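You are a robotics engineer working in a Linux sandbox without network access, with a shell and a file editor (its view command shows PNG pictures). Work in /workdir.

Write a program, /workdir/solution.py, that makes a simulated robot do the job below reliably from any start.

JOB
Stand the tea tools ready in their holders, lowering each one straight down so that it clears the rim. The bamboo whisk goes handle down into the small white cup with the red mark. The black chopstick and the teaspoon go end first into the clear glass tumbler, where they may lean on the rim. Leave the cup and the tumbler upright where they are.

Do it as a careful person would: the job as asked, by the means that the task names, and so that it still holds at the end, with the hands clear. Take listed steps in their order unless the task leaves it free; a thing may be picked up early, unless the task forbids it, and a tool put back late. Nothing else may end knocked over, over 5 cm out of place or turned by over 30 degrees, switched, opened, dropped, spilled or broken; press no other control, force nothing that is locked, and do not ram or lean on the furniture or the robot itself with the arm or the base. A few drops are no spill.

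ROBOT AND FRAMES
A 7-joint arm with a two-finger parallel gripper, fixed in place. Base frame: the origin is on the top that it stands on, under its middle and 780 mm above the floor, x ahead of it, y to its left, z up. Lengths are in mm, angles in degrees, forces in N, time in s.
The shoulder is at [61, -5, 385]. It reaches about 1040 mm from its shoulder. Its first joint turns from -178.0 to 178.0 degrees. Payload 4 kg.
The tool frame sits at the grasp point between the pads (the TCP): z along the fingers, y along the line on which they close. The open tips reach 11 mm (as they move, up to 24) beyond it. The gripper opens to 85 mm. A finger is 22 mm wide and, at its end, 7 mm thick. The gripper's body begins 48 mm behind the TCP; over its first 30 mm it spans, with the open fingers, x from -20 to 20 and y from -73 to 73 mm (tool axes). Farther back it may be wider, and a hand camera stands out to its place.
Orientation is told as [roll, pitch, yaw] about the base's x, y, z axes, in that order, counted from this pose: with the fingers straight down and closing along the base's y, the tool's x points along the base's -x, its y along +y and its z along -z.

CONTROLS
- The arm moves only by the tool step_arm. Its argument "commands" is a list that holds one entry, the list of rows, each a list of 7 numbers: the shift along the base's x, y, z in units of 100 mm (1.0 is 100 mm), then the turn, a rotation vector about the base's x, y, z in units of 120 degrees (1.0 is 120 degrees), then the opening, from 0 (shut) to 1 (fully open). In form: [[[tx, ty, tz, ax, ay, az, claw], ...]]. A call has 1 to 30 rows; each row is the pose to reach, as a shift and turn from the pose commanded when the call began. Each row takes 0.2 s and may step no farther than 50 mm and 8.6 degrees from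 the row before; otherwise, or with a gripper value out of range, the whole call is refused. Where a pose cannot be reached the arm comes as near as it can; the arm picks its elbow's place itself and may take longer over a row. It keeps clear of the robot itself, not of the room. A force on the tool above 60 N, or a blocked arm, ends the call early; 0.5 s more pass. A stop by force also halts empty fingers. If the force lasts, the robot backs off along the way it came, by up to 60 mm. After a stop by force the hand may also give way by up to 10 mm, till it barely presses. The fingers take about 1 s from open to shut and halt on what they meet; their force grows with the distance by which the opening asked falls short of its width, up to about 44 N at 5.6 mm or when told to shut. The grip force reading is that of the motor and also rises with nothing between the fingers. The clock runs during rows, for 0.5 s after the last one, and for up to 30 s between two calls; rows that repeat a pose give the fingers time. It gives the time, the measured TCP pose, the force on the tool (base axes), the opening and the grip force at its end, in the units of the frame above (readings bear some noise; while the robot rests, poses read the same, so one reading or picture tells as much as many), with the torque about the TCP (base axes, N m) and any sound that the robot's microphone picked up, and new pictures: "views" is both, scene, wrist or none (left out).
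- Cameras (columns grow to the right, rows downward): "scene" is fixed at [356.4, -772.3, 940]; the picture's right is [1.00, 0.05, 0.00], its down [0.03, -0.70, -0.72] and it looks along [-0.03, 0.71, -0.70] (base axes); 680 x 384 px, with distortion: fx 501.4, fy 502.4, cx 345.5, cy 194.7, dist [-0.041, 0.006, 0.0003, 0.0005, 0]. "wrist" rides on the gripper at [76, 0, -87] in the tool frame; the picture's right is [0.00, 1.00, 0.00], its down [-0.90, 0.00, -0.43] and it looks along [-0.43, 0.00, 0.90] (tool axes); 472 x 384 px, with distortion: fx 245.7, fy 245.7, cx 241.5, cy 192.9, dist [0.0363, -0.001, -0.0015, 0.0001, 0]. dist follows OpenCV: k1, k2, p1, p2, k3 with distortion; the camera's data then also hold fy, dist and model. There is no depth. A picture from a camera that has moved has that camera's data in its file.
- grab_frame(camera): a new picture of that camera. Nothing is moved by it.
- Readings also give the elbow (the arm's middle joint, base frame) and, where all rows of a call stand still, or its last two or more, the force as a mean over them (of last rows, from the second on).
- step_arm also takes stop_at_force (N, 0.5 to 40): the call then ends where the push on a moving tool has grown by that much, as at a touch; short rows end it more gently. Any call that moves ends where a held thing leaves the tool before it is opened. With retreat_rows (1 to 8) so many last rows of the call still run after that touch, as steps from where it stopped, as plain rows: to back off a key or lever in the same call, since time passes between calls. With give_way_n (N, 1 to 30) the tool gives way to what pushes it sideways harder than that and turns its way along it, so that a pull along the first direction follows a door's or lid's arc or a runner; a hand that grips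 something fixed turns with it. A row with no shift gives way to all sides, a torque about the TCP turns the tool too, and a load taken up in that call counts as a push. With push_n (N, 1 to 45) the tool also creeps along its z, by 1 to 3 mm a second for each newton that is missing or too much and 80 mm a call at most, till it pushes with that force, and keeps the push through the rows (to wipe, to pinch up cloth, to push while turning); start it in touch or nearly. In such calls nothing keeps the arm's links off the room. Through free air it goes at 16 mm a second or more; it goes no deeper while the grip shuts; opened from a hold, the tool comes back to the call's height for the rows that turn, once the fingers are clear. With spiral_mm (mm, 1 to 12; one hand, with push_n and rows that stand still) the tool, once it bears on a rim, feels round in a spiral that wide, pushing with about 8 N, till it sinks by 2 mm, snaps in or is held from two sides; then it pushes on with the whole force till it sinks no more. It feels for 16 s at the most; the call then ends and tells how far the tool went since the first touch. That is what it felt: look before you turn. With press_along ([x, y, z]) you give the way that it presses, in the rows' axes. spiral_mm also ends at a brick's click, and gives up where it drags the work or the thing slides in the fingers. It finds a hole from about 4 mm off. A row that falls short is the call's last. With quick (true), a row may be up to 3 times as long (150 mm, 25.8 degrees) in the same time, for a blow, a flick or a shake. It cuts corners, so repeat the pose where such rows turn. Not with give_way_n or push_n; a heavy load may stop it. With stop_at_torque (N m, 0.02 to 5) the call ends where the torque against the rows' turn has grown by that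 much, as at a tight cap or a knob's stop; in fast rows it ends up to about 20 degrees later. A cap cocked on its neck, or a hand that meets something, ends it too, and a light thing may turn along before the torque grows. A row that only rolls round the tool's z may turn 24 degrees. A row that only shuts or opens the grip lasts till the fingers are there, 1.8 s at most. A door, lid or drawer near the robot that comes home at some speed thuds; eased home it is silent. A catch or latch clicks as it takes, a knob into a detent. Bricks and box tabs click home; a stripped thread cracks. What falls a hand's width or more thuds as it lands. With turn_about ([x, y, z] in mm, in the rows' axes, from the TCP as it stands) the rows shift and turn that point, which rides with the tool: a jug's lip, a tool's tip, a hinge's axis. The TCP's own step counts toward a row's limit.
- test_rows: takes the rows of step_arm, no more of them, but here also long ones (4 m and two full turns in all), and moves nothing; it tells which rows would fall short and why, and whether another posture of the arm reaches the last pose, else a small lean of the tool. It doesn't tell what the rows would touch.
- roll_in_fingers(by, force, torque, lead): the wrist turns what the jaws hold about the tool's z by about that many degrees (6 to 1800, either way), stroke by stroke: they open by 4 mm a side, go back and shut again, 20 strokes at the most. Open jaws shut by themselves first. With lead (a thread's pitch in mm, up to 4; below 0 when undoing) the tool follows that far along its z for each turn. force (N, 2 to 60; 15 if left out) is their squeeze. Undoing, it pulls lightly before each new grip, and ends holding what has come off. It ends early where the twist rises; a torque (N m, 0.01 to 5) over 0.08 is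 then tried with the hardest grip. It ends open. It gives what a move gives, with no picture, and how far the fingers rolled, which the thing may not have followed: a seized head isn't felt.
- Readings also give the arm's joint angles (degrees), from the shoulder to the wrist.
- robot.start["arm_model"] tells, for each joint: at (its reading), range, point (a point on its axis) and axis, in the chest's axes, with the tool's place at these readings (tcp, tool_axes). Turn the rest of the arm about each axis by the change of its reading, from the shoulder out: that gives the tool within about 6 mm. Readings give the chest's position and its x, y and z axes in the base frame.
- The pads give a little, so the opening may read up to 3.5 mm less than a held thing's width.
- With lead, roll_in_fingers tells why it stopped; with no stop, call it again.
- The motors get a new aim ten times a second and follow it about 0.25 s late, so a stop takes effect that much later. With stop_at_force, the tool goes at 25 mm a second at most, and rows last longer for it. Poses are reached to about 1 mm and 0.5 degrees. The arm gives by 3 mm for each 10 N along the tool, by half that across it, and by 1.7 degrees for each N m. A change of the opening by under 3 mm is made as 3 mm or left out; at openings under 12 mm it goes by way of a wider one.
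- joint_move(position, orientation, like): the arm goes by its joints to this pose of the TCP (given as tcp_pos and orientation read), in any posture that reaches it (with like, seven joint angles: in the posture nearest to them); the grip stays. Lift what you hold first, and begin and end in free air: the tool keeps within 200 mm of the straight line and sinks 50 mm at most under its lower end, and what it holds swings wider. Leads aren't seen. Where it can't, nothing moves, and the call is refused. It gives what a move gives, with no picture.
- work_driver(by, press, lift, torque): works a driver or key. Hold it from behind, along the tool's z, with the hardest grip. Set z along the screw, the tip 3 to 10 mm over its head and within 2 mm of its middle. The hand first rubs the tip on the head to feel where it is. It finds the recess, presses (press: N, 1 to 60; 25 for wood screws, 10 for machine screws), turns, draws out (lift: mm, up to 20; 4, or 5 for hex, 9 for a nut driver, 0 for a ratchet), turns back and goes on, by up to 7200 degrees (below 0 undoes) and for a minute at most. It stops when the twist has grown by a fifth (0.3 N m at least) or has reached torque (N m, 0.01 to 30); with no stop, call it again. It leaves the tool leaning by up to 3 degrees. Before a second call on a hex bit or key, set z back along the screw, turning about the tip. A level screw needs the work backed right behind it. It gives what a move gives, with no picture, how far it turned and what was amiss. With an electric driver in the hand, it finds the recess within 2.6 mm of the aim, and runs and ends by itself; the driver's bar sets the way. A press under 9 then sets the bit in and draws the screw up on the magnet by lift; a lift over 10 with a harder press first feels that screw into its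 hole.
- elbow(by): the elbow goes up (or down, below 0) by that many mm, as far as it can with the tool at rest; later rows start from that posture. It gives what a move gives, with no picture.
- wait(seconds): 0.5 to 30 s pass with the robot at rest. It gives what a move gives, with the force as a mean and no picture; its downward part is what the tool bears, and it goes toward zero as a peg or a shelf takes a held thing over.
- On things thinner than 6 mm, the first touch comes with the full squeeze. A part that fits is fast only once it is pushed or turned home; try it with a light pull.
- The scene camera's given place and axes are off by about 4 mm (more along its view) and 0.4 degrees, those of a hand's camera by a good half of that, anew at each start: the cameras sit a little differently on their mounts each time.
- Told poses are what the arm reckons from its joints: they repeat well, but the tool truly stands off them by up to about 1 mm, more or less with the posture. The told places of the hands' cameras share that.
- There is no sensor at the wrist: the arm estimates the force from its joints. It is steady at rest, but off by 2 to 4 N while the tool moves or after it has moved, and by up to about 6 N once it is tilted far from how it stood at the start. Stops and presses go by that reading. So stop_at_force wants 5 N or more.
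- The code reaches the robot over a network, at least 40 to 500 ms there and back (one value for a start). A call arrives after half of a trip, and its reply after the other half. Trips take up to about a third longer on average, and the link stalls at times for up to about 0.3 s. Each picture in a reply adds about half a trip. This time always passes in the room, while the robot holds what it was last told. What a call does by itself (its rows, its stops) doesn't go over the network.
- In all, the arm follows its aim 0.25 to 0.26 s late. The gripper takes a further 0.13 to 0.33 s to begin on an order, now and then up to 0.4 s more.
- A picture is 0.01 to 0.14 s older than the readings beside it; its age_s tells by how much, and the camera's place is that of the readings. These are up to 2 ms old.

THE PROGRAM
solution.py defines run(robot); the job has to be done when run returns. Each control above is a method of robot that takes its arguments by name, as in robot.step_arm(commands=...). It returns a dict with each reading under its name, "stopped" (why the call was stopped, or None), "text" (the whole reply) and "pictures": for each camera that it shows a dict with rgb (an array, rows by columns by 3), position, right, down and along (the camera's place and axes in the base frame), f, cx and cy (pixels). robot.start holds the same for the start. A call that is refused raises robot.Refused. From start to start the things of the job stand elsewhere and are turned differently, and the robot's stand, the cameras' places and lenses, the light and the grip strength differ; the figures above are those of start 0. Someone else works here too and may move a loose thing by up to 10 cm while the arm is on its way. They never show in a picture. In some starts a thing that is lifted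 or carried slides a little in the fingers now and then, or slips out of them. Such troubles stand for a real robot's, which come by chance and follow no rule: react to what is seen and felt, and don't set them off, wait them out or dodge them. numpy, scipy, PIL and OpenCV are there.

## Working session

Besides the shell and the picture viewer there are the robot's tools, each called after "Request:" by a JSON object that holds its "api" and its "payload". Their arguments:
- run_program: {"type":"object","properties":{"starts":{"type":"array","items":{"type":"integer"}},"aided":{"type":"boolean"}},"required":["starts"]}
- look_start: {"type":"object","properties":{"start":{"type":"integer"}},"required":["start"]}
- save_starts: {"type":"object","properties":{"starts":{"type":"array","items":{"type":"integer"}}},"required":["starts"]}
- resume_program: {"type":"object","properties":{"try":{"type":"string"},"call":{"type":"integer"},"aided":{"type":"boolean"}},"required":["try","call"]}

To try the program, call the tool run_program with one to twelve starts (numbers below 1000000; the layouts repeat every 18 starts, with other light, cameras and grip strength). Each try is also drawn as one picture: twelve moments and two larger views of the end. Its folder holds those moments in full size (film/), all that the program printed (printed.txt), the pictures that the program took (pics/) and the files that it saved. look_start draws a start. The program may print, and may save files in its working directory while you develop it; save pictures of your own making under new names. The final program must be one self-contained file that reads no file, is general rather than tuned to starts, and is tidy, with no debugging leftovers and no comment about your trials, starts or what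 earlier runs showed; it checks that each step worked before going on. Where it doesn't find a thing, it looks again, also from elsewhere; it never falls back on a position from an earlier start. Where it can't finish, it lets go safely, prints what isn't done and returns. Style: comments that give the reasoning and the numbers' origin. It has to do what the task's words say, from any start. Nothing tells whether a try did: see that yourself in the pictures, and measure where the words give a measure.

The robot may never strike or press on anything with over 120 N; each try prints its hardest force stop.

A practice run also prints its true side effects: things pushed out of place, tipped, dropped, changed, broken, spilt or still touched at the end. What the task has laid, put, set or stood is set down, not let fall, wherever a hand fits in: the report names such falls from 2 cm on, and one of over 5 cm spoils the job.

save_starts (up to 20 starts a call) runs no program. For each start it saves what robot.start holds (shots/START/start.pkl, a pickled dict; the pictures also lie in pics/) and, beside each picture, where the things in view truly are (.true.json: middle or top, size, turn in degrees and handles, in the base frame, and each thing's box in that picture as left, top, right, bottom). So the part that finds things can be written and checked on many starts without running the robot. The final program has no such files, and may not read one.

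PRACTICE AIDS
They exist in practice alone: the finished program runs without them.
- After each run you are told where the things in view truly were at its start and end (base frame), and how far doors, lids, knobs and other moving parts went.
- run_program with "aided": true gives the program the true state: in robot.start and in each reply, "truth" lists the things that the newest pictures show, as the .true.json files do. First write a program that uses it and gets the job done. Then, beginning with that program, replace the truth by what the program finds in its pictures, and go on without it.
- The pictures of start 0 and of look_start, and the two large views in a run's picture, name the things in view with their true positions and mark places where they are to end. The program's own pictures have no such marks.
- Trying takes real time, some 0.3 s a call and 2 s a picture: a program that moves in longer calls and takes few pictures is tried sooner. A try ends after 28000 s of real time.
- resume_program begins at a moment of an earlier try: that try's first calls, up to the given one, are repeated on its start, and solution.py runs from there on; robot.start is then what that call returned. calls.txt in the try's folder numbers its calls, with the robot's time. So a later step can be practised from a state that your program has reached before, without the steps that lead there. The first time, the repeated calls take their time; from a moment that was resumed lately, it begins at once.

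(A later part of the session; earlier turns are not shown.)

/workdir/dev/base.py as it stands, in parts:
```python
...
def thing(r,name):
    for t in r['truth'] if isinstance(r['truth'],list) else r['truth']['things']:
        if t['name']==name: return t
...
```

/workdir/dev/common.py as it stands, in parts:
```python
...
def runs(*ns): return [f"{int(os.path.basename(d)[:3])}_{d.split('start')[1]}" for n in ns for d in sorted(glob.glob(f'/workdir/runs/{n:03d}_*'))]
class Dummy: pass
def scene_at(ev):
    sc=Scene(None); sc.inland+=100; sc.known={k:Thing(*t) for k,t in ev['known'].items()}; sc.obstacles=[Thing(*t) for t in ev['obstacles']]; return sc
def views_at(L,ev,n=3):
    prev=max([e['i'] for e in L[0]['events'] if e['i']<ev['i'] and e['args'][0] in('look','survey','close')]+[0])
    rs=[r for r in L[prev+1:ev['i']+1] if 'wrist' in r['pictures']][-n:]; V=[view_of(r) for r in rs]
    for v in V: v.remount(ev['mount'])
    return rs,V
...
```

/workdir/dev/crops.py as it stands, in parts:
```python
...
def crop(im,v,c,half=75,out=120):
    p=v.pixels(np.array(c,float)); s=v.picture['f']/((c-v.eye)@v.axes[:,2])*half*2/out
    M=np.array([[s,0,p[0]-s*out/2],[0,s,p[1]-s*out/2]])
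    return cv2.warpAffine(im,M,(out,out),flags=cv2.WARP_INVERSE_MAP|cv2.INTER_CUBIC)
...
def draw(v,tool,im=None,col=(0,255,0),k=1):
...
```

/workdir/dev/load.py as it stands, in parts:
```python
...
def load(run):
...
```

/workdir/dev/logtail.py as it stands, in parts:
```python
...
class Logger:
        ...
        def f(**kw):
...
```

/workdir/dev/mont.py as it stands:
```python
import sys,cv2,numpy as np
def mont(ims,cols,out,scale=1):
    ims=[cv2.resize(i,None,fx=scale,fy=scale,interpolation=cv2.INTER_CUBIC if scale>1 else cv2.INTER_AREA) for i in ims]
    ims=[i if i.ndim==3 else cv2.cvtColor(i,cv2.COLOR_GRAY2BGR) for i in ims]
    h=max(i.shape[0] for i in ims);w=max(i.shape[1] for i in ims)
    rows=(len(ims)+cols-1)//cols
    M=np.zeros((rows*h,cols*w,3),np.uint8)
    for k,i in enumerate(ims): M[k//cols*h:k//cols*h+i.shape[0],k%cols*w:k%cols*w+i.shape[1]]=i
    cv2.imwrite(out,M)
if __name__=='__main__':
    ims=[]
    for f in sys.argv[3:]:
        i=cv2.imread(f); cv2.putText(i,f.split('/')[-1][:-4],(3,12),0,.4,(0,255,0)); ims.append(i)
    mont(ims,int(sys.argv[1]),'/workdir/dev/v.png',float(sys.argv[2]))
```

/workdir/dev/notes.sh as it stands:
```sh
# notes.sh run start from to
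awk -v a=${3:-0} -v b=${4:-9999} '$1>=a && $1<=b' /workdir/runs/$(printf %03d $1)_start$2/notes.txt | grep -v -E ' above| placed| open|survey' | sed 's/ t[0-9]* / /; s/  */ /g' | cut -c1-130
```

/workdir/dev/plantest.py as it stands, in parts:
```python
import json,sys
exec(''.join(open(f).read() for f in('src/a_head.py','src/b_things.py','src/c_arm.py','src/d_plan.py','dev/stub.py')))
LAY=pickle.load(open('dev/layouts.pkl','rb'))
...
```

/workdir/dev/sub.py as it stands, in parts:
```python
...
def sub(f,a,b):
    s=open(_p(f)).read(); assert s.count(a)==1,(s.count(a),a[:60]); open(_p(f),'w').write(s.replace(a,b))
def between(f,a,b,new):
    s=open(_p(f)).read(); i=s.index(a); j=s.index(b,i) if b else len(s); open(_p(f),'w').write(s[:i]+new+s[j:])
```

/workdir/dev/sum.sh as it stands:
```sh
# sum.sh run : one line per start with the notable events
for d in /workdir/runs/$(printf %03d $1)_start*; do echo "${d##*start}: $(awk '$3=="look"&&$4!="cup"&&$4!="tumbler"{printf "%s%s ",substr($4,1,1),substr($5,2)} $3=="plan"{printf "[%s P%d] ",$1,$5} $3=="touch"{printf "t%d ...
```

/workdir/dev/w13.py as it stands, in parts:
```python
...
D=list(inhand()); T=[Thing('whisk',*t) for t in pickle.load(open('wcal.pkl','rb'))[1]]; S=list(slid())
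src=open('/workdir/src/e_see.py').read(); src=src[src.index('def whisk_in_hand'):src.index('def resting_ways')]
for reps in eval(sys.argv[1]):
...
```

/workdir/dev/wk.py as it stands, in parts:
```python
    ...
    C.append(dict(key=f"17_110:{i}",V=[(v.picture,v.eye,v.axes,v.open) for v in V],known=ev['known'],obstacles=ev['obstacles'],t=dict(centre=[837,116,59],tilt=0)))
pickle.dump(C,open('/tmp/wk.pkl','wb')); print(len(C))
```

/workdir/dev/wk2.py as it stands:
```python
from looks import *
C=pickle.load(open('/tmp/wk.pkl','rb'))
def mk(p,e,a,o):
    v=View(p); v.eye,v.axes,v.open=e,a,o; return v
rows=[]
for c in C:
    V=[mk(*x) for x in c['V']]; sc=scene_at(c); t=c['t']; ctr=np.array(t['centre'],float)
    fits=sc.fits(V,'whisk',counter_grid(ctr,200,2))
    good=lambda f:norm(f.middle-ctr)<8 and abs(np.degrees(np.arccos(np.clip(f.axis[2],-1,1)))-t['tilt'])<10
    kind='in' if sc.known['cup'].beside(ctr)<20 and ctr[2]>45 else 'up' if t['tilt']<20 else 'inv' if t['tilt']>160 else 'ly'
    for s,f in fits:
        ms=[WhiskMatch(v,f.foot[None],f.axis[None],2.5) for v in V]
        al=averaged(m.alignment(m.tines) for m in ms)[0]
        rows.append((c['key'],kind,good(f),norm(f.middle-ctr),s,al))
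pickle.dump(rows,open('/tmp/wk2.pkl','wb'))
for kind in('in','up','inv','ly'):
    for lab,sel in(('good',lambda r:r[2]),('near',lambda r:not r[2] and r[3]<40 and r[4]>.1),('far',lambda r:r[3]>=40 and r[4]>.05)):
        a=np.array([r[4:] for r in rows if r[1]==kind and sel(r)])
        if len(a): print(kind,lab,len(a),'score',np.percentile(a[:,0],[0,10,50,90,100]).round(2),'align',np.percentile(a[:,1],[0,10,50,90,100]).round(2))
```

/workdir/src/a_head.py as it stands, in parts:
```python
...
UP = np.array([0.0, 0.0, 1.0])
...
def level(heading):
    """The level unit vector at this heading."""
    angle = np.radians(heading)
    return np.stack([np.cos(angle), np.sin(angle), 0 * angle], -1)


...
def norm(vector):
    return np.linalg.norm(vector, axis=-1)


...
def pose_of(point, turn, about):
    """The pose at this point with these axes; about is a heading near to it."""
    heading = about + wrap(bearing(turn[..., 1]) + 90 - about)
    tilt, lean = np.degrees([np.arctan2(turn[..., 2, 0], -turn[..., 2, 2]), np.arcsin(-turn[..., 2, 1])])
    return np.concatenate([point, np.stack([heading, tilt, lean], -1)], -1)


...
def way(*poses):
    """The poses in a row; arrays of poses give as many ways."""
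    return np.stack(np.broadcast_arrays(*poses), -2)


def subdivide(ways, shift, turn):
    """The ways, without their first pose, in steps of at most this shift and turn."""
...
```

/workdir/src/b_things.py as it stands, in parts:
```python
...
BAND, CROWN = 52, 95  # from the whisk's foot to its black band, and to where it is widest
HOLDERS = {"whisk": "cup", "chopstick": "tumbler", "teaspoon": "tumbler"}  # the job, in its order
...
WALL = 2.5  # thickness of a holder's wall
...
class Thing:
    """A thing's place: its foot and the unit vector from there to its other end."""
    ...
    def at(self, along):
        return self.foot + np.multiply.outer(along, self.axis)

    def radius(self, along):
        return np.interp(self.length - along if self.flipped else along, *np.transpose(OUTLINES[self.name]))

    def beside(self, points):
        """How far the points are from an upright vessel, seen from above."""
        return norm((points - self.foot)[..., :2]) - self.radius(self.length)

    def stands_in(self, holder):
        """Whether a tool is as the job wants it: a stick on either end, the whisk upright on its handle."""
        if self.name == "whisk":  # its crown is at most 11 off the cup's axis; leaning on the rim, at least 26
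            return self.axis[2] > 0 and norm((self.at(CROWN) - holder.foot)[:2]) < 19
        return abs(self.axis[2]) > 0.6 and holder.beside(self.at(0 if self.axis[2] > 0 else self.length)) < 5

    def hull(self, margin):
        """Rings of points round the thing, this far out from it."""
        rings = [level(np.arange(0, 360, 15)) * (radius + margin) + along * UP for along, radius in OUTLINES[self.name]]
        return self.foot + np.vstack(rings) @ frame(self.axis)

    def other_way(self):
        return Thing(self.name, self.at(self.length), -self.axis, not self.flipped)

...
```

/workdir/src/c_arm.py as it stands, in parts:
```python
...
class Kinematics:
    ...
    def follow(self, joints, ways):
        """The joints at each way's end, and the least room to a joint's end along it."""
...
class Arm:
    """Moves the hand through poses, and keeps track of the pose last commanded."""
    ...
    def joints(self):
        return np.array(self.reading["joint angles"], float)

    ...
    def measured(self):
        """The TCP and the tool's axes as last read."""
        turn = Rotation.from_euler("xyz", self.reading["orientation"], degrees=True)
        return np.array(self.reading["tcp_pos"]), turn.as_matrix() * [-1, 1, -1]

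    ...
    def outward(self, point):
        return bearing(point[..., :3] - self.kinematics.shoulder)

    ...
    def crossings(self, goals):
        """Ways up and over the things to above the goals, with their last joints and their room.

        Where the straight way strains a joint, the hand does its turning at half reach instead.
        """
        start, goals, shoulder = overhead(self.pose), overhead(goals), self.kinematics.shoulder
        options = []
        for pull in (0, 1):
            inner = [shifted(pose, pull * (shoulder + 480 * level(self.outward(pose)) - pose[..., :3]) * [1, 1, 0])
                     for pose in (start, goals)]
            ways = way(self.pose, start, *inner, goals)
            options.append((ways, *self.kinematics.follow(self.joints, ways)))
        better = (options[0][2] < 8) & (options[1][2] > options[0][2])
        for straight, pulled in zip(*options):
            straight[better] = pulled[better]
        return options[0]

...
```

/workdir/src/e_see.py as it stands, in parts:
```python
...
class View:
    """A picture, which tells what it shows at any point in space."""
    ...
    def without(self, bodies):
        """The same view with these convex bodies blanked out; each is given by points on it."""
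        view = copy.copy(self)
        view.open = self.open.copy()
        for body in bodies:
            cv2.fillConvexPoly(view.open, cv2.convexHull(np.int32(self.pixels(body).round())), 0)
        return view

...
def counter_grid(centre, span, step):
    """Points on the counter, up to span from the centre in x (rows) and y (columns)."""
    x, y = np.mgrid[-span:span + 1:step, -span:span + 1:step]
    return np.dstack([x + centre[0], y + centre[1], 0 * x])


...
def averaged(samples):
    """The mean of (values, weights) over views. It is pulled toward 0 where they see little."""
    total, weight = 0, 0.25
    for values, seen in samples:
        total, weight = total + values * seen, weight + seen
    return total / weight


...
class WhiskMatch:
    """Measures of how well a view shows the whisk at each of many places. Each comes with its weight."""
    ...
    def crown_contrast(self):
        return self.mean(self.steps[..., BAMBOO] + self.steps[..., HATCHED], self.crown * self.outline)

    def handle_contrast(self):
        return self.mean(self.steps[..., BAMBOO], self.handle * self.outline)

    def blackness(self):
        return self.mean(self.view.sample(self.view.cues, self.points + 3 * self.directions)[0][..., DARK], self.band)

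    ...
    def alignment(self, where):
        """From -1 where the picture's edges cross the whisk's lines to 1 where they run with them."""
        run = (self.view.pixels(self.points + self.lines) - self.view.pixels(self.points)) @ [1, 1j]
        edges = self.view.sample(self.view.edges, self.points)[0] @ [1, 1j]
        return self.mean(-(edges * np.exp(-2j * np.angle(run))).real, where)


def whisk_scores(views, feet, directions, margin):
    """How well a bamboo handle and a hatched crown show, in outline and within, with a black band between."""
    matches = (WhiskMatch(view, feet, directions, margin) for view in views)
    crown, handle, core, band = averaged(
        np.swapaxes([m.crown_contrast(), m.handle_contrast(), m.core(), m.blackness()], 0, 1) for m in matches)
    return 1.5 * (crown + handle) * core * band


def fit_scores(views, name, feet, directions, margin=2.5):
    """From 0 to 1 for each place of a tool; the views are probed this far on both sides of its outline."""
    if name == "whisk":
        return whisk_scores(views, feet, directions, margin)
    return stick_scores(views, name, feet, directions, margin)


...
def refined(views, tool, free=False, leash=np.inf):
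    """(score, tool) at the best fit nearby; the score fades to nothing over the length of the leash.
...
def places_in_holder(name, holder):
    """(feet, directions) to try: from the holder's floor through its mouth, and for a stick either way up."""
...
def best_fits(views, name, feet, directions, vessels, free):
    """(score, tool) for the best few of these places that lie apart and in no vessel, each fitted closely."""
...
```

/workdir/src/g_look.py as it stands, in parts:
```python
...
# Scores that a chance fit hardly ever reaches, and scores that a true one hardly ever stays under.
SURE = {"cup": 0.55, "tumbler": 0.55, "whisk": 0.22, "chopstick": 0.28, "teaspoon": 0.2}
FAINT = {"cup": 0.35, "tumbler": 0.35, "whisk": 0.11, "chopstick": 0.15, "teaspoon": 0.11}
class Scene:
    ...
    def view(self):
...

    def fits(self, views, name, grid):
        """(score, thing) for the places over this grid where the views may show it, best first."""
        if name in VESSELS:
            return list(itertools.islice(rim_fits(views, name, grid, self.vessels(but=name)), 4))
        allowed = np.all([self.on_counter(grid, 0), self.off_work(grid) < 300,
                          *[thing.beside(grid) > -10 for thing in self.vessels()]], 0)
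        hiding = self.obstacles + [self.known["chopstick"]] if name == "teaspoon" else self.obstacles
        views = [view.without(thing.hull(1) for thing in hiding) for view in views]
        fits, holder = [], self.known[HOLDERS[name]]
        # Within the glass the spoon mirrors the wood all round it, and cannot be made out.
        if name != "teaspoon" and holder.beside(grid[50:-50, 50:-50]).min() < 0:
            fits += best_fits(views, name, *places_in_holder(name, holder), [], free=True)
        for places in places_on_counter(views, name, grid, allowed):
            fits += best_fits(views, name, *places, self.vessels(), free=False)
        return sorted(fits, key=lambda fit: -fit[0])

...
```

```bash
cd /workdir/dev && python3 - <<'E'
import pickle,numpy as np
R=pickle.load(open('/tmp/wk2.pkl','rb'))
for k in (0,1,2,3,4):
    out=[]
    for key in dict.fromkeys(r[0] for r in R):
        rs=[r for r in R if r[0]==key]; f=lambda r:r[4]*np.exp(k*r[5])
        g=max([f(r) for r in rs if r[2]]+[0]); b=max([f(r) for r in rs if not r[2]]+[1e-3])
        out.append((round(float(g/b),2),rs[0][1],key))
    print(k,*[f"{a}{b}({c})" for a,b,c in sorted(out)[:14]])
print([(r[2],round(r[3]),round(r[4],2),round(r[5],2)) for r in R if r[0]=='17_110:219'][:6])
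E
```

```text
0 0.0in(17_110:219) 0.95in(13_49:74) 1.09in(10_56:73) 1.14in(12_33:224) 1.14in(9_41:94) 1.26in(16_101:75) 1.29in(16_103:221) 1.35up(15_33:78) 1.37in(13_58:133) 1.5in(16_58:76) 1.51in(13_63:74) 1.53in(13_49:176) 1.54up(15_33:90) 1.55in(13_58:85)
1 0.0in(17_110:219) 1.05in(9_41:94) 1.12in(12_33:224) 1.13in(13_49:74) 1.21in(16_101:75) 1.27in(10_56:73) 1.46in(16_58:76) 1.49up(15_33:78) 1.5in(10_54:71) 1.51in(13_58:133) 1.6in(16_103:221) 1.61up(15_33:90) 1.63up(7_33:55) 1.66up(15_33:167)
2 0.0in(17_110:219) 0.96in(9_41:94) 1.13in(12_33:224) 1.23in(16_101:75) 1.34in(13_49:74) 1.41in(16_58:76) 1.43in(10_54:71) 1.48in(10_56:73) 1.57up(13_49:40) 1.6in(12_33:76) 1.65up(15_33:78) 1.67in(13_58:133) 1.68up(15_33:90) 1.69up(7_33:55)
3 0.0in(17_110:219) 0.88in(9_41:94) 0.97in(12_33:224) 1.25in(16_101:75) 1.33up(13_49:40) 1.36in(16_58:76) 1.37in(10_54:71) 1.38up(16_103:39) 1.42in(13_49:176) 1.5in(12_33:76) 1.56in(10_56:73) 1.58in(13_49:74) 1.75in(13_61:110) 1.75up(15_33:90)
4 0.0in(17_110:219) 0.68in(12_33:224) 0.81in(9_41:94) 1.02in(13_49:176) 1.08up(16_103:39) 1.12up(13_49:40) 1.26in(16_101:75) 1.31in(10_54:71) 1.32in(16_58:76) 1.41in(12_33:76) 1.59in(16_103:221) 1.63in(10_56:73) 1.65in(13_61:110) 1.67in(10_59:73)
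[(np.False_, 14, np.float64(0.3), np.float64(-0.21)), (np.False_, 14, np.float64(0.29), np.float64(-0.22)), (np.False_, 14, np.float64(0.29), np.float64(-0.21)), (np.False_, 14, np.float64(0.29), np.float64(-0.22)), (np.False_, 12, np.float64(0.21), np.float64(-0.15)), (np.False_, 11, np.float64(0.1), np.float64(-0.25))]
```

```bash
cd /workdir/dev && export OMP_NUM_THREADS=1 OPENBLAS_NUM_THREADS=1 && cat > t104.py <<'E'
from looks import *
import looks,crops,common
L=load('17_104'); ims=[]
for i in (74,97,120,122):
    ev=[e for e in L[0]['events'] if e['i']==i and e['args'][0]=='close'][0]; rs,V=views_at(L,ev,1); k=Thing(*ev['known']['whisk'])
    s,f=refined(V,k,leash=150); print(i,fmt(k),round(s,2),fmt(f),fit_scores(V,'whisk',k.foot[None],k.axis[None]),[averaged([(m:=WhiskMatch(V[0],x.foot[None],x.axis[None],2.5)).alignment(m.tines)]).round(2) for x in(k,f)])
    ims+=[crop(im,V[0],k.middle,out=220,half=80) for im in (draw(V[0],k),draw(V[0],f,col=(255,255,0)))]
mont(ims,4,'v.png')
E
python3 t104.py
```

```text
74 <492,119,54 t180 h-180> 0.15 <499,114,54 t180 h-180> [0.1219733] [array([0.06]), array([0.06])]
97 <492,119,54 t180 h-180> 0.15 <498,115,54 t180 h-180> [0.10798868] [array([0.07]), array([0.03])]
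120 <492,119,54 t180 h-180> 0.18 <492,119,54 t180 h-180> [0.16292262] [array([0.06]), array([0.07])]
122 <492,119,54 t180 h-180> 0.22 <492,119,54 t180 h-180> [0.20778804] [array([0.12]), array([0.13])]
```

View /workdir/dev/v.png

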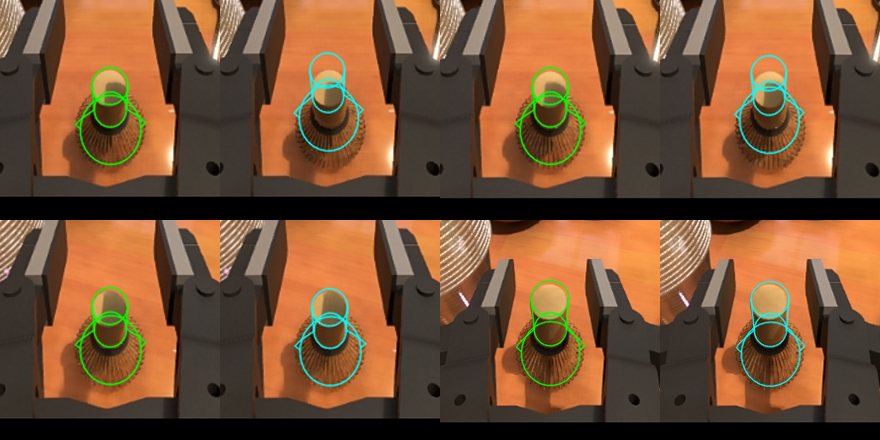

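```bash
cd /workdir/dev && export OMP_NUM_THREADS=1 OPENBLAS_NUM_THREADS=1 && cat > wk3.py <<'E'
from looks import *
import common
C=pickle.load(open('/tmp/wk.pkl','rb'))
def mk(p,e,a,o):
    v=View(p); v.eye,v.axes,v.open=e,a,o; return v
base=common.whisk_scores
def withal(k):
    def f(views,feet,directions,margin):
        matches = (WhiskMatch(view, feet, directions, margin) for view in views)
        crown, handle, core, band, al = averaged(np.swapaxes([m.crown_contrast(), m.handle_contrast(), m.core(), m.blackness(), m.alignment(m.tines)], 0, 1) for m in matches)
        return 1.5 * (crown + handle) * core * band*np.exp(k*al)
    return f
def rim(cup,r):
    pts=cup.at(45)+25*level(np.arange(0,361,20)); d=np.vstack([level(np.arange(0,360,45)),UP,-UP])*r
    return [np.vstack([a+d,b+d]) for a,b in zip(pts,pts[1:])]
res={}
for c in C:
    sc=scene_at(c); t=c['t']; ctr=np.array(t['centre'],float); cup=sc.known['cup']
    if not(cup.beside(ctr)<20 and ctr[2]>45): continue
    V=[mk(*x) for x in c['V']]
    for v in V: v.cues; v.edges
    feet,dirs=places_in_holder('whisk',cup); ok=norm((feet+CROWN*dirs-cup.foot)[:,:2])<19
    for name in sys.argv[1:]:
        k,r=map(float,name.split(','))
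        common.whisk_scores=withal(k) if k else base
        W=[v.without(rim(cup,r)) for v in V] if r else V
        fits=[f for m in(ok,~ok) for f in itertools.islice(best_fits(W,'whisk',feet[m],dirs[m],[],True),2)]
        g=max([s for s,f in fits if f.stands_in(cup)]+[0]); b=max([s for s,f in fits if not f.stands_in(cup)]+[fit_scores(W,'whisk',feet[~ok],dirs[~ok]).max()])
        res.setdefault(name,[]).append((round(float(g/b),2),c['key'],round(float(g),2),t['tilt']))
for n,l in res.items(): l.sort(); print(n,len(l),'median',l[len(l)//2][0],'min score',min(x[2] for x in l),[x for x in l[:7]])
E
python3 wk3.py 0,0 1.5,0 > o1.txt & python3 wk3.py 0,3 1.5,3 0,5 > o2.txt; wait; cat o1.txt o2.txt
```

```text
0,0 44 median 1.78 min score 0.0 [(0.0, '13_58:133', 0.0, 32), (0.0, '13_58:73', 0.0, 32), (0.0, '13_58:85', 0.0, 32), (0.0, '17_110:219', 0.0, 0), (0.44, '13_61:78', 0.19, 32), (0.51, '13_58:109', 0.29, 32), (0.51, '13_58:145', 0.29, 32)]
1.5,0 44 median 2.23 min score 0.2 [(0.31, '13_58:133', 0.25, 32), (0.31, '13_58:85', 0.24, 32), (0.33, '13_58:157', 0.24, 32), (0.34, '13_58:145', 0.25, 32), (0.36, '13_58:109', 0.27, 32), (0.36, '13_58:121', 0.26, 32), (0.36, '9_49:95', 0.3, 32)]
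0,3 44 median 2.39 min score 0.0 [(0.0, '13_58:73', 0.0, 32), (0.25, '13_58:85', 0.14, 32), (0.4, '13_61:78', 0.16, 32), (0.47, '13_58:133', 0.28, 32), (0.49, '13_58:145', 0.26, 32), (0.49, '13_58:157', 0.26, 32), (0.49, '9_49:95', 0.27, 32)]
1.5,3 44 median 3.06 min score 0.0 [(0.0, '13_58:121', 0.0, 32), (0.35, '13_58:73', 0.26, 32), (0.35, '13_58:85', 0.28, 32), (0.36, '13_58:145', 0.29, 32), (0.37, '13_58:109', 0.29, 32), (0.37, '13_58:133', 0.32, 32), (0.37, '13_58:157', 0.28, 32)]
0,5 44 median 3.28 min score 0.0 [(0.0, '13_58:73', 0.0, 32), (0.0, '13_58:85', 0.0, 32), (0.37, '13_61:78', 0.14, 32), (0.46, '13_58:145', 0.24, 32), (0.46, '9_49:95', 0.25, 32), (0.48, '13_58:109', 0.26, 32), (0.52, '13_58:121', 0.27, 32)]
```

```bash
cd /workdir/dev && export OMP_NUM_THREADS=1 OPENBLAS_NUM_THREADS=1 && python3 - <<'E'
s=open('wk3.py').read()
s=s.replace("        res.setdefault(name,[])","        g=max(g,fit_scores(W,'whisk',feet[ok],dirs[ok]).max())\n        if t['tilt']>15: g,b=b,g\n        res.setdefault((name,t['tilt']>15),[])").replace("[x for x in l[:7]]","[x[:3] for x in l[:5]]")
open('wk3.py','w').write(s)
E
python3 wk3.py 0,0 1.5,0 1.5,5 > o1.txt & python3 wk3.py 0,3 1.5,3 0,5 > o2.txt; wait; cat o1.txt o2.txt
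```

```text
('0,0', False) 34 median 2.17 min score 0.22 [(0.76, '17_110:219', 0.22), (0.95, '13_49:74', 0.33), (1.11, '10_56:73', 0.31), (1.14, '12_33:224', 0.24), (1.28, '16_103:221', 0.53)]
('1.5,0', False) 34 median 2.48 min score 0.2 [(1.14, '12_33:224', 0.2), (1.23, '13_49:74', 0.32), (1.32, '17_110:219', 0.28), (1.47, '10_56:73', 0.31), (1.66, '12_33:76', 0.27)]
('1.5,5', False) 34 median 3.89 min score 0.19 [(1.93, '12_33:224', 0.19), (2.03, '13_49:74', 0.27), (2.23, '17_110:219', 0.21), (2.59, '12_33:76', 0.26), (2.69, '12_33:230', 0.24)]
('0,0', True) 10 median 1.98 min score 0.44 [(1.75, '13_58:97', 0.5), (1.84, '9_49:95', 0.54), (1.85, '13_58:121', 0.55), (1.9, '13_58:157', 0.54), (1.95, '13_58:145', 0.56)]
('1.5,0', True) 10 median 2.81 min score 0.53 [(2.25, '13_61:78', 0.53), (2.38, '13_58:73', 0.7), (2.52, '13_58:97', 0.66), (2.75, '13_58:109', 0.75), (2.75, '13_58:121', 0.7)]
('1.5,5', True) 10 median 3.24 min score 0.5 [(2.7, '13_58:109', 0.77), (2.71, '13_58:157', 0.71), (2.73, '13_58:73', 0.73), (2.82, '9_49:95', 0.87), (2.89, '13_58:85', 0.77)]
('0,3', False) 34 median 3.14 min score 0.21 [(1.22, '17_110:219', 0.21), (1.23, '12_33:224', 0.21), (1.52, '13_49:74', 0.29), (1.78, '16_103:221', 0.5), (1.87, '13_63:74', 0.34)]
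('1.5,3', False) 34 median 3.37 min score 0.21 [(1.64, '12_33:224', 0.22), (1.83, '17_110:219', 0.21), (2.04, '13_49:74', 0.31), (2.17, '12_33:76', 0.27), (2.56, '17_110:241', 0.35)]
('0,5', False) 34 median 3.7 min score 0.18 [(1.64, '12_33:224', 0.18), (1.77, '13_49:74', 0.25), (2.12, '16_103:221', 0.47), (2.31, '12_33:76', 0.24), (2.41, '10_56:73', 0.27)]
('0,3', True) 10 median 2.04 min score 0.4 [(1.82, '13_58:97', 0.49), (1.92, '13_58:121', 0.54), (2.01, '13_58:109', 0.56), (2.02, '13_58:157', 0.52), (2.02, '9_49:95', 0.56)]
('1.5,3', True) 10 median 2.71 min score 0.52 [(2.18, '13_61:78', 0.52), (2.39, '13_58:97', 0.71), (2.66, '9_49:95', 0.88), (2.67, '13_58:133', 0.85), (2.68, '13_58:157', 0.75)]
('0,5', True) 10 median 2.18 min score 0.38 [(1.85, '13_58:97', 0.47), (1.9, '13_58:133', 0.48), (1.91, '13_58:157', 0.48), (1.92, '13_58:121', 0.51), (2.07, '13_58:109', 0.53)]
```

```bash
cd /workdir && export OMP_NUM_THREADS=1 OPENBLAS_NUM_THREADS=1 && python3 - <<'E'
import sys; sys.path.insert(0,'dev'); from sub import *
print(open('dev/sub.py').read())
between('e_see.py','def whisk_scores','def fit_scores','''def whisk_scores(views, feet, directions, margin):
    """How well a bamboo handle and a crown of tines show, in outline and within, with a black band between.

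    A soft camera shows no single tines, so their direction only tips the scales.
    """
    matches = (WhiskMatch(view, feet, directions, margin) for view in views)
    measures = ([match.crown_contrast(), match.handle_contrast(), match.core(), match.blackness(),
                 match.alignment(match.tines)] for match in matches)
    crown, handle, core, band, tines = averaged(np.swapaxes(measure, 0, 1) for measure in measures)
    return 1.5 * (crown + handle) * core * band * np.exp(1.5 * tines)


''')
sub('b_things.py','''    def other_way(self):''','''    def rim(self, margin):
        """A vessel's rim as short convex pieces, each given by points this far out from it."""
        ring = self.at(self.length) + (self.radius(self.length) - WALL / 2) * level(np.arange(0, 361, 20))
        ball = margin * np.vstack([level(np.arange(0, 360, 45)), UP, -UP])
        return [np.vstack([a + ball, b + ball]) for a, b in itertools.pairwise(ring)]

    def other_way(self):''')
sub('g_look.py','''        hiding = self.obstacles + [self.known["chopstick"]] if name == "teaspoon" else self.obstacles
        views = [view.without(thing.hull(1) for thing in hiding) for view in views]
        fits, holder = [], self.known[HOLDERS[name]]
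''','''        fits, holder = [], self.known[HOLDERS[name]]
        # The cup's rim could pass for the whisk's crown, and the chopstick for the spoon's handle.
        decoys = {"whisk": holder.rim(5), "chopstick": [], "teaspoon": [self.known["chopstick"].hull(1)]}
        views = [view.without([thing.hull(1) for thing in self.obstacles] + self.decoys(name)) for view in views]
''')
sub('g_look.py','''        # The cup's rim could pass for the whisk's crown, and the chopstick for the spoon's handle.
        decoys = {"whisk": holder.rim(5), "chopstick": [], "teaspoon": [self.known["chopstick"].hull(1)]}
        views = [view.without([thing.hull(1) for thing in self.obstacles] + self.decoys(name)) for view in views]
''','''        views = [view.without(self.decoys(name)) for view in views]
''')
sub('g_look.py','''    def fits(self, views, name, grid):''','''    def decoys(self, name):
        """The bodies to blank out when looking for a tool, as they hide it or could pass for a part of it."""
        yield from (thing.hull(1) for thing in self.obstacles)
        if name == "whisk":
            yield from self.known["cup"].rim(5)  # as large as the crown
        if name == "teaspoon":
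            yield self.known["chopstick"].hull(1)  # as thin and dark as the handle

    def fits(self, views, name, grid):''')
E
cd dev; time python3 wk2.py
```

```text
import os
def _p(f): return '/workdir/src/'+os.path.basename(f)
def sub(f,a,b):
    s=open(_p(f)).read(); assert s.count(a)==1,(s.count(a),a[:60]); open(_p(f),'w').write(s.replace(a,b))
def between(f,a,b,new):
    s=open(_p(f)).read(); i=s.index(a); j=s.index(b,i) if b else len(s); open(_p(f),'w').write(s[:i]+new+s[j:])

in good 133 score [0.14 0.25 0.45 0.73 0.87] align [-0.13 -0.06 -0.01  0.19  0.3 ]
in near 51 score [0.1  0.1  0.14 0.35 0.45] align [-0.21 -0.14  0.01  0.06  0.1 ]
in far 152 score [0.05 0.05 0.07 0.11 0.15] align [-0.23 -0.02  0.08  0.22  0.36]
up good 49 score [0.11 0.24 0.38 0.51 0.54] align [-0.1  -0.    0.06  0.11  0.14]
up near 41 score [0.11 0.11 0.14 0.19 0.21] align [-0.13 -0.08 -0.04 -0.01  0.  ]
up far 19 score [0.05 0.05 0.06 0.1  0.18] align [-0.12 -0.1   0.09  0.23  0.29]
inv good 20 score [0.06 0.13 0.26 0.32 0.34] align [-0.03  0.03  0.09  0.11  0.14]
inv near 3 score [0.11 0.11 0.11 0.11 0.11] align [-0.11 -0.11 -0.11 -0.1  -0.1 ]
inv far 2 score [0.05 0.05 0.05 0.05 0.05] align [0.05 0.06 0.11 0.16 0.17]
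ly good 30 score [0.11 0.2  0.43 1.97 2.85] align [0.13 0.24 0.34 0.42 0.45]
ly near 3 score [0.12 0.14 0.26 0.27 0.27] align [0.12 0.13 0.17 0.23 0.25]
ly far 7 score [0.05 0.05 0.08 0.17 0.19] align [-0.04 -0.04  0.03  0.07  0.11]
real	4m56.125s
user	4m54.579s
sys	0m7.539s
```

```bash
cd /workdir && python3 - <<'E'
import pickle,numpy as np
R=pickle.load(open('/tmp/wk2.pkl','rb')); out=[]
for key in dict.fromkeys(r[0] for r in R):
    rs=[r for r in R if r[0]==key]
    g=max([r[4] for r in rs if r[2]]+[0]); b=max([r[4] for r in rs if not r[2]]+[1e-3]); out.append((round(float(g/b),2),round(float(g),2),rs[0][1],key))
print(sorted(out)[:8]); print(sorted(x[1] for x in out)[:15])
E
python3 dev/calls.py 17_111 80-94; echo; sh dev/notes.sh 17 109 90 135;  python3 dev/calls.py 17_109 93-107; sh dev/sum.sh 16; cat dev/calls.py
```

```text
[(0.0, 0.0, 'in', '10_59:73'), (1.03, 0.39, 'in', '12_49:72'), (1.24, 0.45, 'in', '16_101:183'), (1.24, 0.56, 'in', '16_58:76'), (1.37, 0.48, 'in', '13_61:78'), (1.38, 0.18, 'in', '12_33:224'), (1.55, 0.66, 'in', '13_58:97'), (1.57, 0.25, 'up', '15_33:78')]
[0.0, 0.14, 0.18, 0.2, 0.2, 0.21, 0.21, 0.21, 0.22, 0.23, 0.24, 0.24, 0.24, 0.25, 0.25]
80 grab_ [477 -10 266] [  0  25 -97] F [0 2 0] w 85.1 q [-40  31 -29 104 -13  52 105] el [ 222 -141  747] 
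81 elbow [477 -10 266] [  0  25 -97] F [0 1 0] w 85.1 q [-33  29 -20 104 -19  54 111] el [ 227 -117  753] 
82 step_ [336  44 273] [  0   0 -75] F [-1  0  0] w 85.1 q [-11   9 -22 126   5  46  91] el [119 -17 801] 
83 grab_ [336  44 273] [  0   0 -75] F [-1  0  0] w 85.1 q [-11   9 -22 126   5  46  91] el [119 -17 801] 
84 elbow [337  44 273] [  0   0 -75] F [-1  0  0] w 85.1 q [-11   9 -22 126   5  46  91] el [119 -18 801] 
85 step_ [384 -99 273] [   0    0 -104] F [0 0 1] w 85.1 q [-25  15  -9 117   3  48  90] el [155 -50 792] 
86 grab_ [384 -99 273] [   0    0 -104] F [0 0 1] w 85.1 q [-25  15  -9 117   3  48  90] el [155 -50 792] 
87 step_ [ 455 -254  272] [   0    0 -123] F [ 0  0 -1] w 85.1 q [-34  29  -2  94   1  57  89] el [ 228 -119  752] 
88 grab_ [ 455 -254  272] [   0    0 -123] F [ 0  0 -1] w 85.1 q [-34  29  -2  94   1  57  89] el [ 228 -119  752] 
89 step_ [ 283 -212  267] [   0   25 -137] F [ 1  0 -2] w 85.1 q [-72  17  -6 123 -28  52 128] el [  92 -120  787] 
90 grab_ [ 283 -212  267] [   0   25 -137] F [ 1  0 -2] w 85.1 q [-72  17  -6 123 -28  52 128] el [  92 -120  787] 
91 step_ [366 -11 266] [ 0 21 88] F [-1 -1 -1] w 85.1 q [-111  -61  -77  121  -44   69  -42] el [181 350 585] 
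92 step_ [390  44 266] [ 0 20 50] F [ 0 -1 -1] w 85.1 q [-119  -70  -77  104  -47   94  -81] el [241 353 525] 
93 step_ [390  44 266] [ 0 20 50] F [ 0 -1 -1] w 22.4 q [-119  -70  -77  104  -47   94  -81] el [241 353 526] 
94 step_ [390  45 126] [ 0 20 50] F [ 1 -1  0] w 22.4 q [-120  -83  -89  111  -63   85  -81] el [258 368 432] 

94 look tumbler 0.88 <tumbl 372,-190,46 t0 h-180>
94 plan cost 4.1 flip 0 along 136 hand [-135. 20. -0.] to [ 356. -206. 156. -135. -70. -0.] final [12. 33.]
99 close 100 0.40 [-0.3 0.3 0. ] 0.41 1.00
101 close 45 0.48 [-1.2 1.2 0. ] 1.69 1.00
103 touch 0.29 | w 22.1 F 3.2
105 grip 5.86 | w 5.7 F 2.9
106 SETBACK the way is out of reach
109 touch -0.50 | w 5.7 F 1.1
122 look chopstick 0.47 <chops 342,-25,3 t90 h-135>
131 look tumbler 0.88 <tumbl 372,-190,46 t0 h-180>
132 plan cost 16.8 flip 0 along 136 hand [-135. 30. 0.] to [ 392. -178. 161. 30. -60. -0.] final [ 22. -28.]
93 step_ [ 250 -262  267] [   1   25 -148] F [ 1 -2  3] w 84.8 q [-82  18  -6 121 -28  52 128] el [  74 -132  784] 
94 grab_ [ 250 -262  267] [   1   25 -148] F [ 1 -2  3] w 84.8 q [-82  18  -6 121 -28  52 128] el [  74 -132  784] 
95 step_ [344 -51 266] [ 0 22 75] F [-1  0  1] w 84.8 q [-119  -64  -73  122  -45   74  -43] el [235 340 561] 
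96 step_ [365  -5 266] [ 0 20 45] F [-1  0  0] w 84.8 q [-124  -71  -73  110  -46   93  -74] el [277 335 518] 
97 step_ [365  -5 266] [ 0 20 45] F [0 0 0] w 22.1 q [-124  -71  -73  110  -46   93  -74] el [278 334 518] 
98 step_ [364  -5 126] [ 0 20 45] F [-1 -2  3] w 22.1 q [-126  -84  -87  117  -64   85  -73] el [296 347 421] 
99 grab_ [364  -5 126] [ 0 20 45] F [-1 -2  3] w 22.1 q [-126  -84  -87  117  -64   85  -73] el [296 347 421] 
100 step_ [365  -5  71] [ 0 20 45] F [-3  0  2] w 22.1 q [-126  -90  -92  117  -72   83  -74] el [297 348 378] 
101 grab_ [365  -5  71] [ 0 20 45] F [-3  0  2] w 22.1 q [-126  -90  -92  117  -72   83  -74] el [297 348 378] 
102 step_ [364  -4  36] [ 0 20 45] F [-2 -1  2] w 22.1 q [-126  -93  -96  116  -76   81  -75] el [296 347 353] 
103 step_ [364  -4  27] [ 0 20 45] F [-1 -1  3] w 22.1 q [-126  -94  -97  116  -78   80  -75] el [295 347 347] 13: the force on the tool changed by as much as was ask
104 step_ [364  -4  27] [ 0 20 45] F [-1 -1  3] w 22.1 q [-126  -94  -97  116  -78   80  -75] el [295 347 347] 
105 step_ [364  -4  27] [ 0 20 45] F [ 0 -1  3] w 5.7 q [-126  -94  -97  116  -78   80  -75] el [295 347 347] 
106 step_ [364  -4  57] [ 0 20 45] F [-2  0  1] w 5.7 q [-126  -91  -94  117  -74   82  -74] el [296 348 370] 
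107 step_ [363  -4  67] [ 0 20 45] F [0 0 0] w 5.7 q [-126  -90  -93  117  -72   82  -74] el [296 349 378] 
100: S w.34 [47 P3] Ht2 t0 w.40 c.45 [90 P3] t0 t0 c.52 t.37 [131 P12] t0 t0 t.09 w.38 c.49 t.07 
101: S w.41 [48 P3] Ht1 t0 w.41 c.55 [92 P6] t0 t0 c.52 t.39 [139 P10] t0 t2 t.09 w.47 c.51 t.09 
102: S w.33 [48 P2] Ht1 t0 w.44 c.49 [90 P6] !90:way_is_out_of_reach c.53 [106 P8] t0 t1 c.50 t.45 [154 P21] !160:is_no_longer_where_it t.40 [176 P23] !182:is_no_longer_where_it t.40 [200 P24] t1 t-1 t.10 w.48 c.39 t.11 
103: S w.33 [47 P21] !52:is_no_longer_where_it w.39 [72 P20] Ht4 Ht3 t0 w.44 c.56 [115 P5] !121:is_no_longer_where_it c.55 [136 P5] t0 t-2 c.44 t.43 [179 P16] t0 t-2 t.06 w.53 c.41 t.07 
58: S w.47 [48 P3] Ht5 Ht1 t-1 w.53 c.55 [90 P4] !94:is_no_longer_where_it c.55 [110 P7] !117:is_no_longer_where_it c.58 [139 P7] !145:is_no_longer_where_it c.58 [163 P3] t0 t2 c.55 t.42 [209 P9] t0 t-1 t.07 w.48 c.53 t.08 
from load import *
L=load(sys.argv[1])
for rng in sys.argv[2:]:
  a,b=map(int,rng.split('-'))
  for r in L[a:b+1]: print(r['i'],r['call'][:5],np.round(r['tcp_pos']).astype(int),np.round(r['orientation']).astype(int),'F',np.round(r['contact_force']).astype(int),'w',r['opening'],'q',np.round(r['joint angles']).astype(int),'el',np.round(r['elbow']).astype(int),(r.get('stopped') or '')[15:70])
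```

```bash
cd /workdir/dev && python3 - <<'E'
from common import *
Q=[];K=[]
for run in runs(12,13,15,16,17):
    L=load(run)
    for r in L[1:]:
        if r['call']=='step_arm': Q.append(r['joint angles']+list(r['elbow'])); K.append(f"{run}:{r['i']}")
Q=np.array(Q); print(L[0]['arm_model']['range']); print(len(Q))
print(np.histogram(Q[:,3],[0,30,60,90,110,120,124,126,128,130,132,135,140,150]))
print(np.histogram(Q[:,1],[-120,-20,-5,0,5,10,20,50,90,130]))
print([ (K[i],Q[i,:7].round().tolist()) for i in np.argsort(-Q[:,3])[:8]])
print(sorted({K[i].split(':')[0] for i in np.flatnonzero(Q[:,1]<-20)}))
print(np.percentile(Q[:,9],[0,.5,1,2,5]))
E
python3 calls.py 16_102 88-96; grep -n "fall short" -r ../runs/017_start109/calls.txt | head -3 | cut -c1-500; sed -n 1,3p ../runs/017_start109/calls.txt | cut -c1-300
```

```text
[[-175.0, 175.0], [-126.0, 126.0], [-175.0, 175.0], [2.0, 145.0], [-175.0, 175.0], [-117.0, 117.0], [-175.0, 175.0]]
3499
(array([  48,  347,  649, 1250,  568,  227,   95,  107,  110,   66,   31,
          1,    0]), array([  0,  30,  60,  90, 110, 120, 124, 126, 128, 130, 132, 135, 140,
       150]))
(array([  58,    6,    1,   38,   89,  393, 1726, 1173,   15]), array([-120,  -20,   -5,    0,    5,   10,   20,   50,   90,  130]))
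[('17_105:126', [-118.0, 67.0, -111.0, 135.0, 43.0, 68.0, 41.0]), ('16_101:114', [-70.0, 49.0, 41.0, 135.0, -53.0, 101.0, 49.0]), ('16_101:116', [-70.0, 50.0, 41.0, 134.0, -53.0, 101.0, 49.0]), ('16_101:115', [-70.0, 50.0, 41.0, 134.0, -53.0, 101.0, 49.0]), ('16_102:99', [4.0, 1.0, -2.0, 134.0, 0.0, 44.0, 100.0]), ('16_58:103', [-64.0, 1.0, -2.0, 134.0, 0.0, 45.0, 99.0]), ('16_58:83', [-76.0, 2.0, -14.0, 134.0, 1.0, 45.0, 100.0]), ('13_58:196', [-81.0, 2.0, -18.0, 134.0, 1.0, 45.0, 99.0])]
['17_109', '17_111']
[347.1   365.439 389.842 427.    482.89 ]
88 grab_ [ 497 -113  273] [   0    0 -104] F [ 2  1 -1] w 85.2 q [-22  28 -10  97   6  56  85] el [239 -77 758] 
89 step_ [ 295 -122  266] [   0   25 -119] F [ 3  0 -1] w 85.2 q [-65  14 -13 128 -26  51 132] el [ 96 -92 794] 
90 grab_ [ 295 -122  266] [   0   25 -119] F [ 3  0 -1] w 85.2 q [-65  14 -13 128 -26  51 132] el [ 96 -92 794] 
91 step_ [ 294 -121  266] [   0   25 -119] F [ 3  0 -1] w 85.2 q [-65  14 -13 128 -25  51 131] el [ 96 -92 794] 
92 step_ [ 294 -121  266] [   0   25 -119] F [ 3  0 -1] w 22.1 q [-65  14 -13 128 -25  51 131] el [ 96 -92 794] 
93 step_ [ 294 -121  266] [   0   25 -119] F [ 3  0 -1] w 22.1 q [-65  14 -13 128 -25  51 131] el [ 96 -92 794] 
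94 step_ [ 294 -121  266] [   0   25 -119] F [ 3  0 -1] w 85.2 q [-65  14 -13 128 -25  51 131] el [ 96 -92 794] 
95 step_ [ 304 -133  266] [   0   25 -121] F [1 0 1] w 85.2 q [-65  15 -13 126 -26  51 130] el [ 101 -100  792] 
96 grab_ [ 304 -133  266] [   0   25 -121] F [1 0 1] w 85.2 q [-65  15 -13 126 -26  51 130] el [ 101 -100  792] 
1 1.2 s elbow
2 1.3 s test_rows
3 4.0 s step_arm
```

```bash
cd /workdir/dev && python3 - <<'E'
from common import *
for run,i,goal in (('17_109',94,(365,-5,27,-135,20,0)),('17_111',90,(390,45,27,-130,20,0)),('16_102',90,(365,0,27,-135,20,0))):
    L=load(run); d=Dummy(); d.start=dict(L[0]); a=Arm(d); a.reading=L[i]; a.pose=pose_of(*a.measured,a.outward(a.measured[0])+a.joints[6])
    ways,j,room=a.crossings(np.array([goal],float)); print(run,ways[0].round(),room)
    j=a.joints; prev=a.pose
    for p in subdivide(ways[0],60,20):
        J,r=a.kinematics.follow(j,way(prev,p)[None]); j=J[0]; prev=p; print(j.round(),r.round())
E
```

```text
17_109 [[ 250. -262.  267.   32.   25.   -1.]
 [ 250. -262.  267.   32.   25.   -1.]
 [ 250. -262.  267.   32.   25.   -1.]
 [ 365.   -5.  266. -135.   20.    0.]
 [ 365.   -5.  266. -135.   20.    0.]] [-1.]
[-82.  18.  -6. 121. -28.  52. 128.] [24.]
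[-82.  18.  -6. 121. -28.  52. 128.] [24.]
[-78.  11.  -5. 131. -37.  41. 115.] [14.]
[-72.   4.  -7. 140. -43.  30.  96.] [5.]
[-63.  -2. -16. 145. -34.  17.  55.] [-1.]
[-86.  -4. -57. 145.  18.  16. -31.] [-1.]
[-124.   -5. -110.  140.   26.   23.  -70.] [-1.]
[-124.  -15. -114.  133.   12.   34.  -80.] [12.]
[-125.  -23. -116.  125.    0.   44.  -91.] [20.]
[-127.  -30. -116.  117.   -9.   55. -102.] [28.]
[-129.  -36. -115.  110.  -17.   66. -114.] [35.]
[-129.  -36. -115.  110.  -17.   66. -114.] [35.]
17_111 [[ 283. -212.  267.   43.   25.   -0.]
 [ 283. -212.  267.   43.   25.    0.]
 [ 283. -212.  267.   43.   25.    0.]
 [ 390.   45.  266. -130.   20.    0.]
 [ 390.   45.  266. -130.   20.    0.]] [-1.]
[-72.  17.  -6. 123. -28.  52. 128.] [22.]
[-72.  17.  -6. 123. -28.  52. 128.] [22.]
[-69.  10.  -6. 133. -36.  42. 115.] [12.]
[-62.   3.  -9. 141. -43.  29.  95.] [4.]
[-54.  -2. -19. 146. -32.  16.  49.] [-1.]
[-76.  -3. -61. 144.  25.  17. -43.] [-1.]
[-100.   -1. -102.  138.   32.   24.  -82.] [-1.]
[-104.  -35.  -88.  130.  -22.   41.  -46.] [-1.]
[-110.  -44.  -92.  121.  -29.   55.  -60.] [24.]
[-114.  -52.  -91.  112.  -34.   70.  -77.] [33.]
[-118.  -57.  -91.  104.  -38.   82.  -93.] [35.]
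[-118.  -57.  -91.  104.  -38.   82.  -93.] [35.]
16_102 [[ 295. -122.  266.   61.   25.   -0.]
 [ 295. -122.  266.   61.   25.   -0.]
 [ 488. -217.  266.   61.   25.   -0.]
 [ 538.    3.  266. -135.   20.    0.]
 [ 365.    0.  266. -135.   20.    0.]] [16.65447349]
[-65.  14. -13. 128. -26.  51. 131.] [17.]
[-61.  19. -14. 120. -24.  52. 125.] [25.]
[-57.  24. -14. 111. -23.  54. 120.] [34.]
[-53.  30. -13. 102. -21.  56. 115.] [43.]
[-50.  35. -12.  91. -20.  60. 111.] [54.]
[-47.  29. -10. 102. -26.  48.  99.] [43.]
[-41.  24.  -7. 110. -30.  37.  83.] [35.]
[-29.  20.  -0. 116. -30.  27.  61.] [29.]
[ -9.  19.  14. 119. -22.  21.  30.] [26.]
[ 15.  20.  32. 119. -13.  22.  -3.] [26.]
[ 32.  26.  46. 115. -11.  29. -29.] [30.]
[ 41.  33.  55. 109. -13.  39. -48.] [36.]
[ 44.  40.  60. 101. -17.  51. -64.] [44.]
[ 44.  46.  64.  93. -22.  64. -79.] [52.]
[ 42.  52.  66.  84. -27.  76. -94.] [41.]
[  39.   56.   68.   77.  -32.   86. -110.] [31.]
[  46.   51.   71.   91.  -30.   80. -107.] [37.]
[  53.   47.   74.  102.  -28.   75. -106.] [42.]
[  60.   42.   78.  113.  -25.   70. -106.] [32.]
```

```bash
cd /workdir && python3 - <<'E'
import sys; sys.path.insert(0,'dev'); from sub import *
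sub('c_arm.py','(options[1][2] > options[0][2])','(options[1][2] >= options[0][2])')
sub('g_look.py','"whisk": 0.22','"whisk": 0.24')
E
cd dev; cat > tk.py <<'E'
from common import *
for run,i,goal in (('17_109',94,(365,-5,27,-135,20,0)),('17_111',90,(390,45,27,-130,20,0))):
    L=load(run); d=Dummy(); d.start=dict(L[0]); a=Arm(d); a.reading=L[i]; a.pose=pose_of(*a.measured,a.outward(a.measured[0])+a.joints[6])
    ways,j,room=a.crossings(np.array([goal],float)); print(run,ways[0].round().tolist(),room)
    j=a.joints; prev=a.pose
    for p in subdivide(ways[0],60,20):
        J,r=a.kinematics.follow(j,way(prev,p)[None]); j=J[0]; prev=p; print(j.round(),r.round())
    break
E
python3 tk.py
```

```text
17_109 [[250.0, -262.0, 267.0, 32.0, 25.0, -1.0], [250.0, -262.0, 267.0, 32.0, 25.0, -1.0], [345.0, -391.0, 267.0, 32.0, 25.0, -1.0], [540.0, -5.0, 266.0, -135.0, 20.0, 0.0], [365.0, -5.0, 266.0, -135.0, 20.0, 0.0]] [-1.]
[-82.  18.  -6. 121. -28.  52. 128.] [24.]
[-78.  24.  -6. 112. -27.  54. 123.] [33.]
[-75.  29.  -6. 102. -26.  57. 119.] [43.]
[-73.  34.  -5.  92. -25.  60. 114.] [53.]
[-67.  26.  -3. 106. -32.  46. 100.] [39.]
[-55.  20.  -0. 117. -35.  31.  79.] [28.]
[-33.  16.  11. 124. -28.  20.  43.] [-1.]
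[  2.  16.  34. 125. -10.  19.  -4.] [20.]
[ 24.  23.  48. 120.  -6.  27. -36.] [-1.]
[ 36.  31.  56. 112. -10.  40. -58.] [33.]
[ 40.  40.  60. 101. -16.  56. -76.] [44.]
[ 40.  48.  63.  89. -22.  71. -93.] [46.]
[  38.   54.   64.   77.  -29.   85. -111.] [32.]
[  44.   49.   67.   90.  -27.   78. -109.] [39.]
[  51.   44.   70.  102.  -25.   73. -108.] [43.]
[  58.   39.   75.  113.  -22.   68. -109.] [32.]
```

```bash
cd /workdir/dev && export OMP_NUM_THREADS=1 OPENBLAS_NUM_THREADS=1 && cat > wk4.py <<'E'
from looks import *
C=pickle.load(open('/tmp/wk.pkl','rb'))
def mk(p,e,a,o):
    v=View(p); v.eye,v.axes,v.open=e,a,o; return v
out=[]
for c in C:
    sc=scene_at(c); t=c['t']; ctr=np.array(t['centre'],float); cup=sc.known['cup']
    if not(cup.beside(ctr)<20 and ctr[2]>45): continue
    V=[mk(*x) for x in c['V']]
    f=sc.fits(V,'cup',counter_grid(cup.foot,200,2))
    out.append((round(float(f[0][0]),2),round(float(norm(f[0][1].foot-cup.foot))),round(float(max(x[0] for x in f[1:])),2),c['key']))
print(sorted(out)[:12]); print(max(x[1] for x in out),max(x[2] for x in out))
E
python3 wk4.py
```

```text
[(0.5, 0, 0.36, '16_100:178'), (0.53, 3, 0.24, '13_61:110'), (0.54, 0, 0.26, '12_46:183'), (0.54, 0, 0.26, '16_58:76'), (0.55, 0, 0.28, '13_58:145'), (0.55, 2, 0.33, '9_43:92'), (0.56, 0, 0.28, '13_58:109'), (0.56, 0, 0.28, '13_58:157'), (0.56, 0, 0.32, '16_58:250'), (0.56, 3, 0.35, '17_110:241'), (0.57, 2, 0.34, '12_46:73'), (0.58, 0, 0.28, '13_58:97')]
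4 0.46
```

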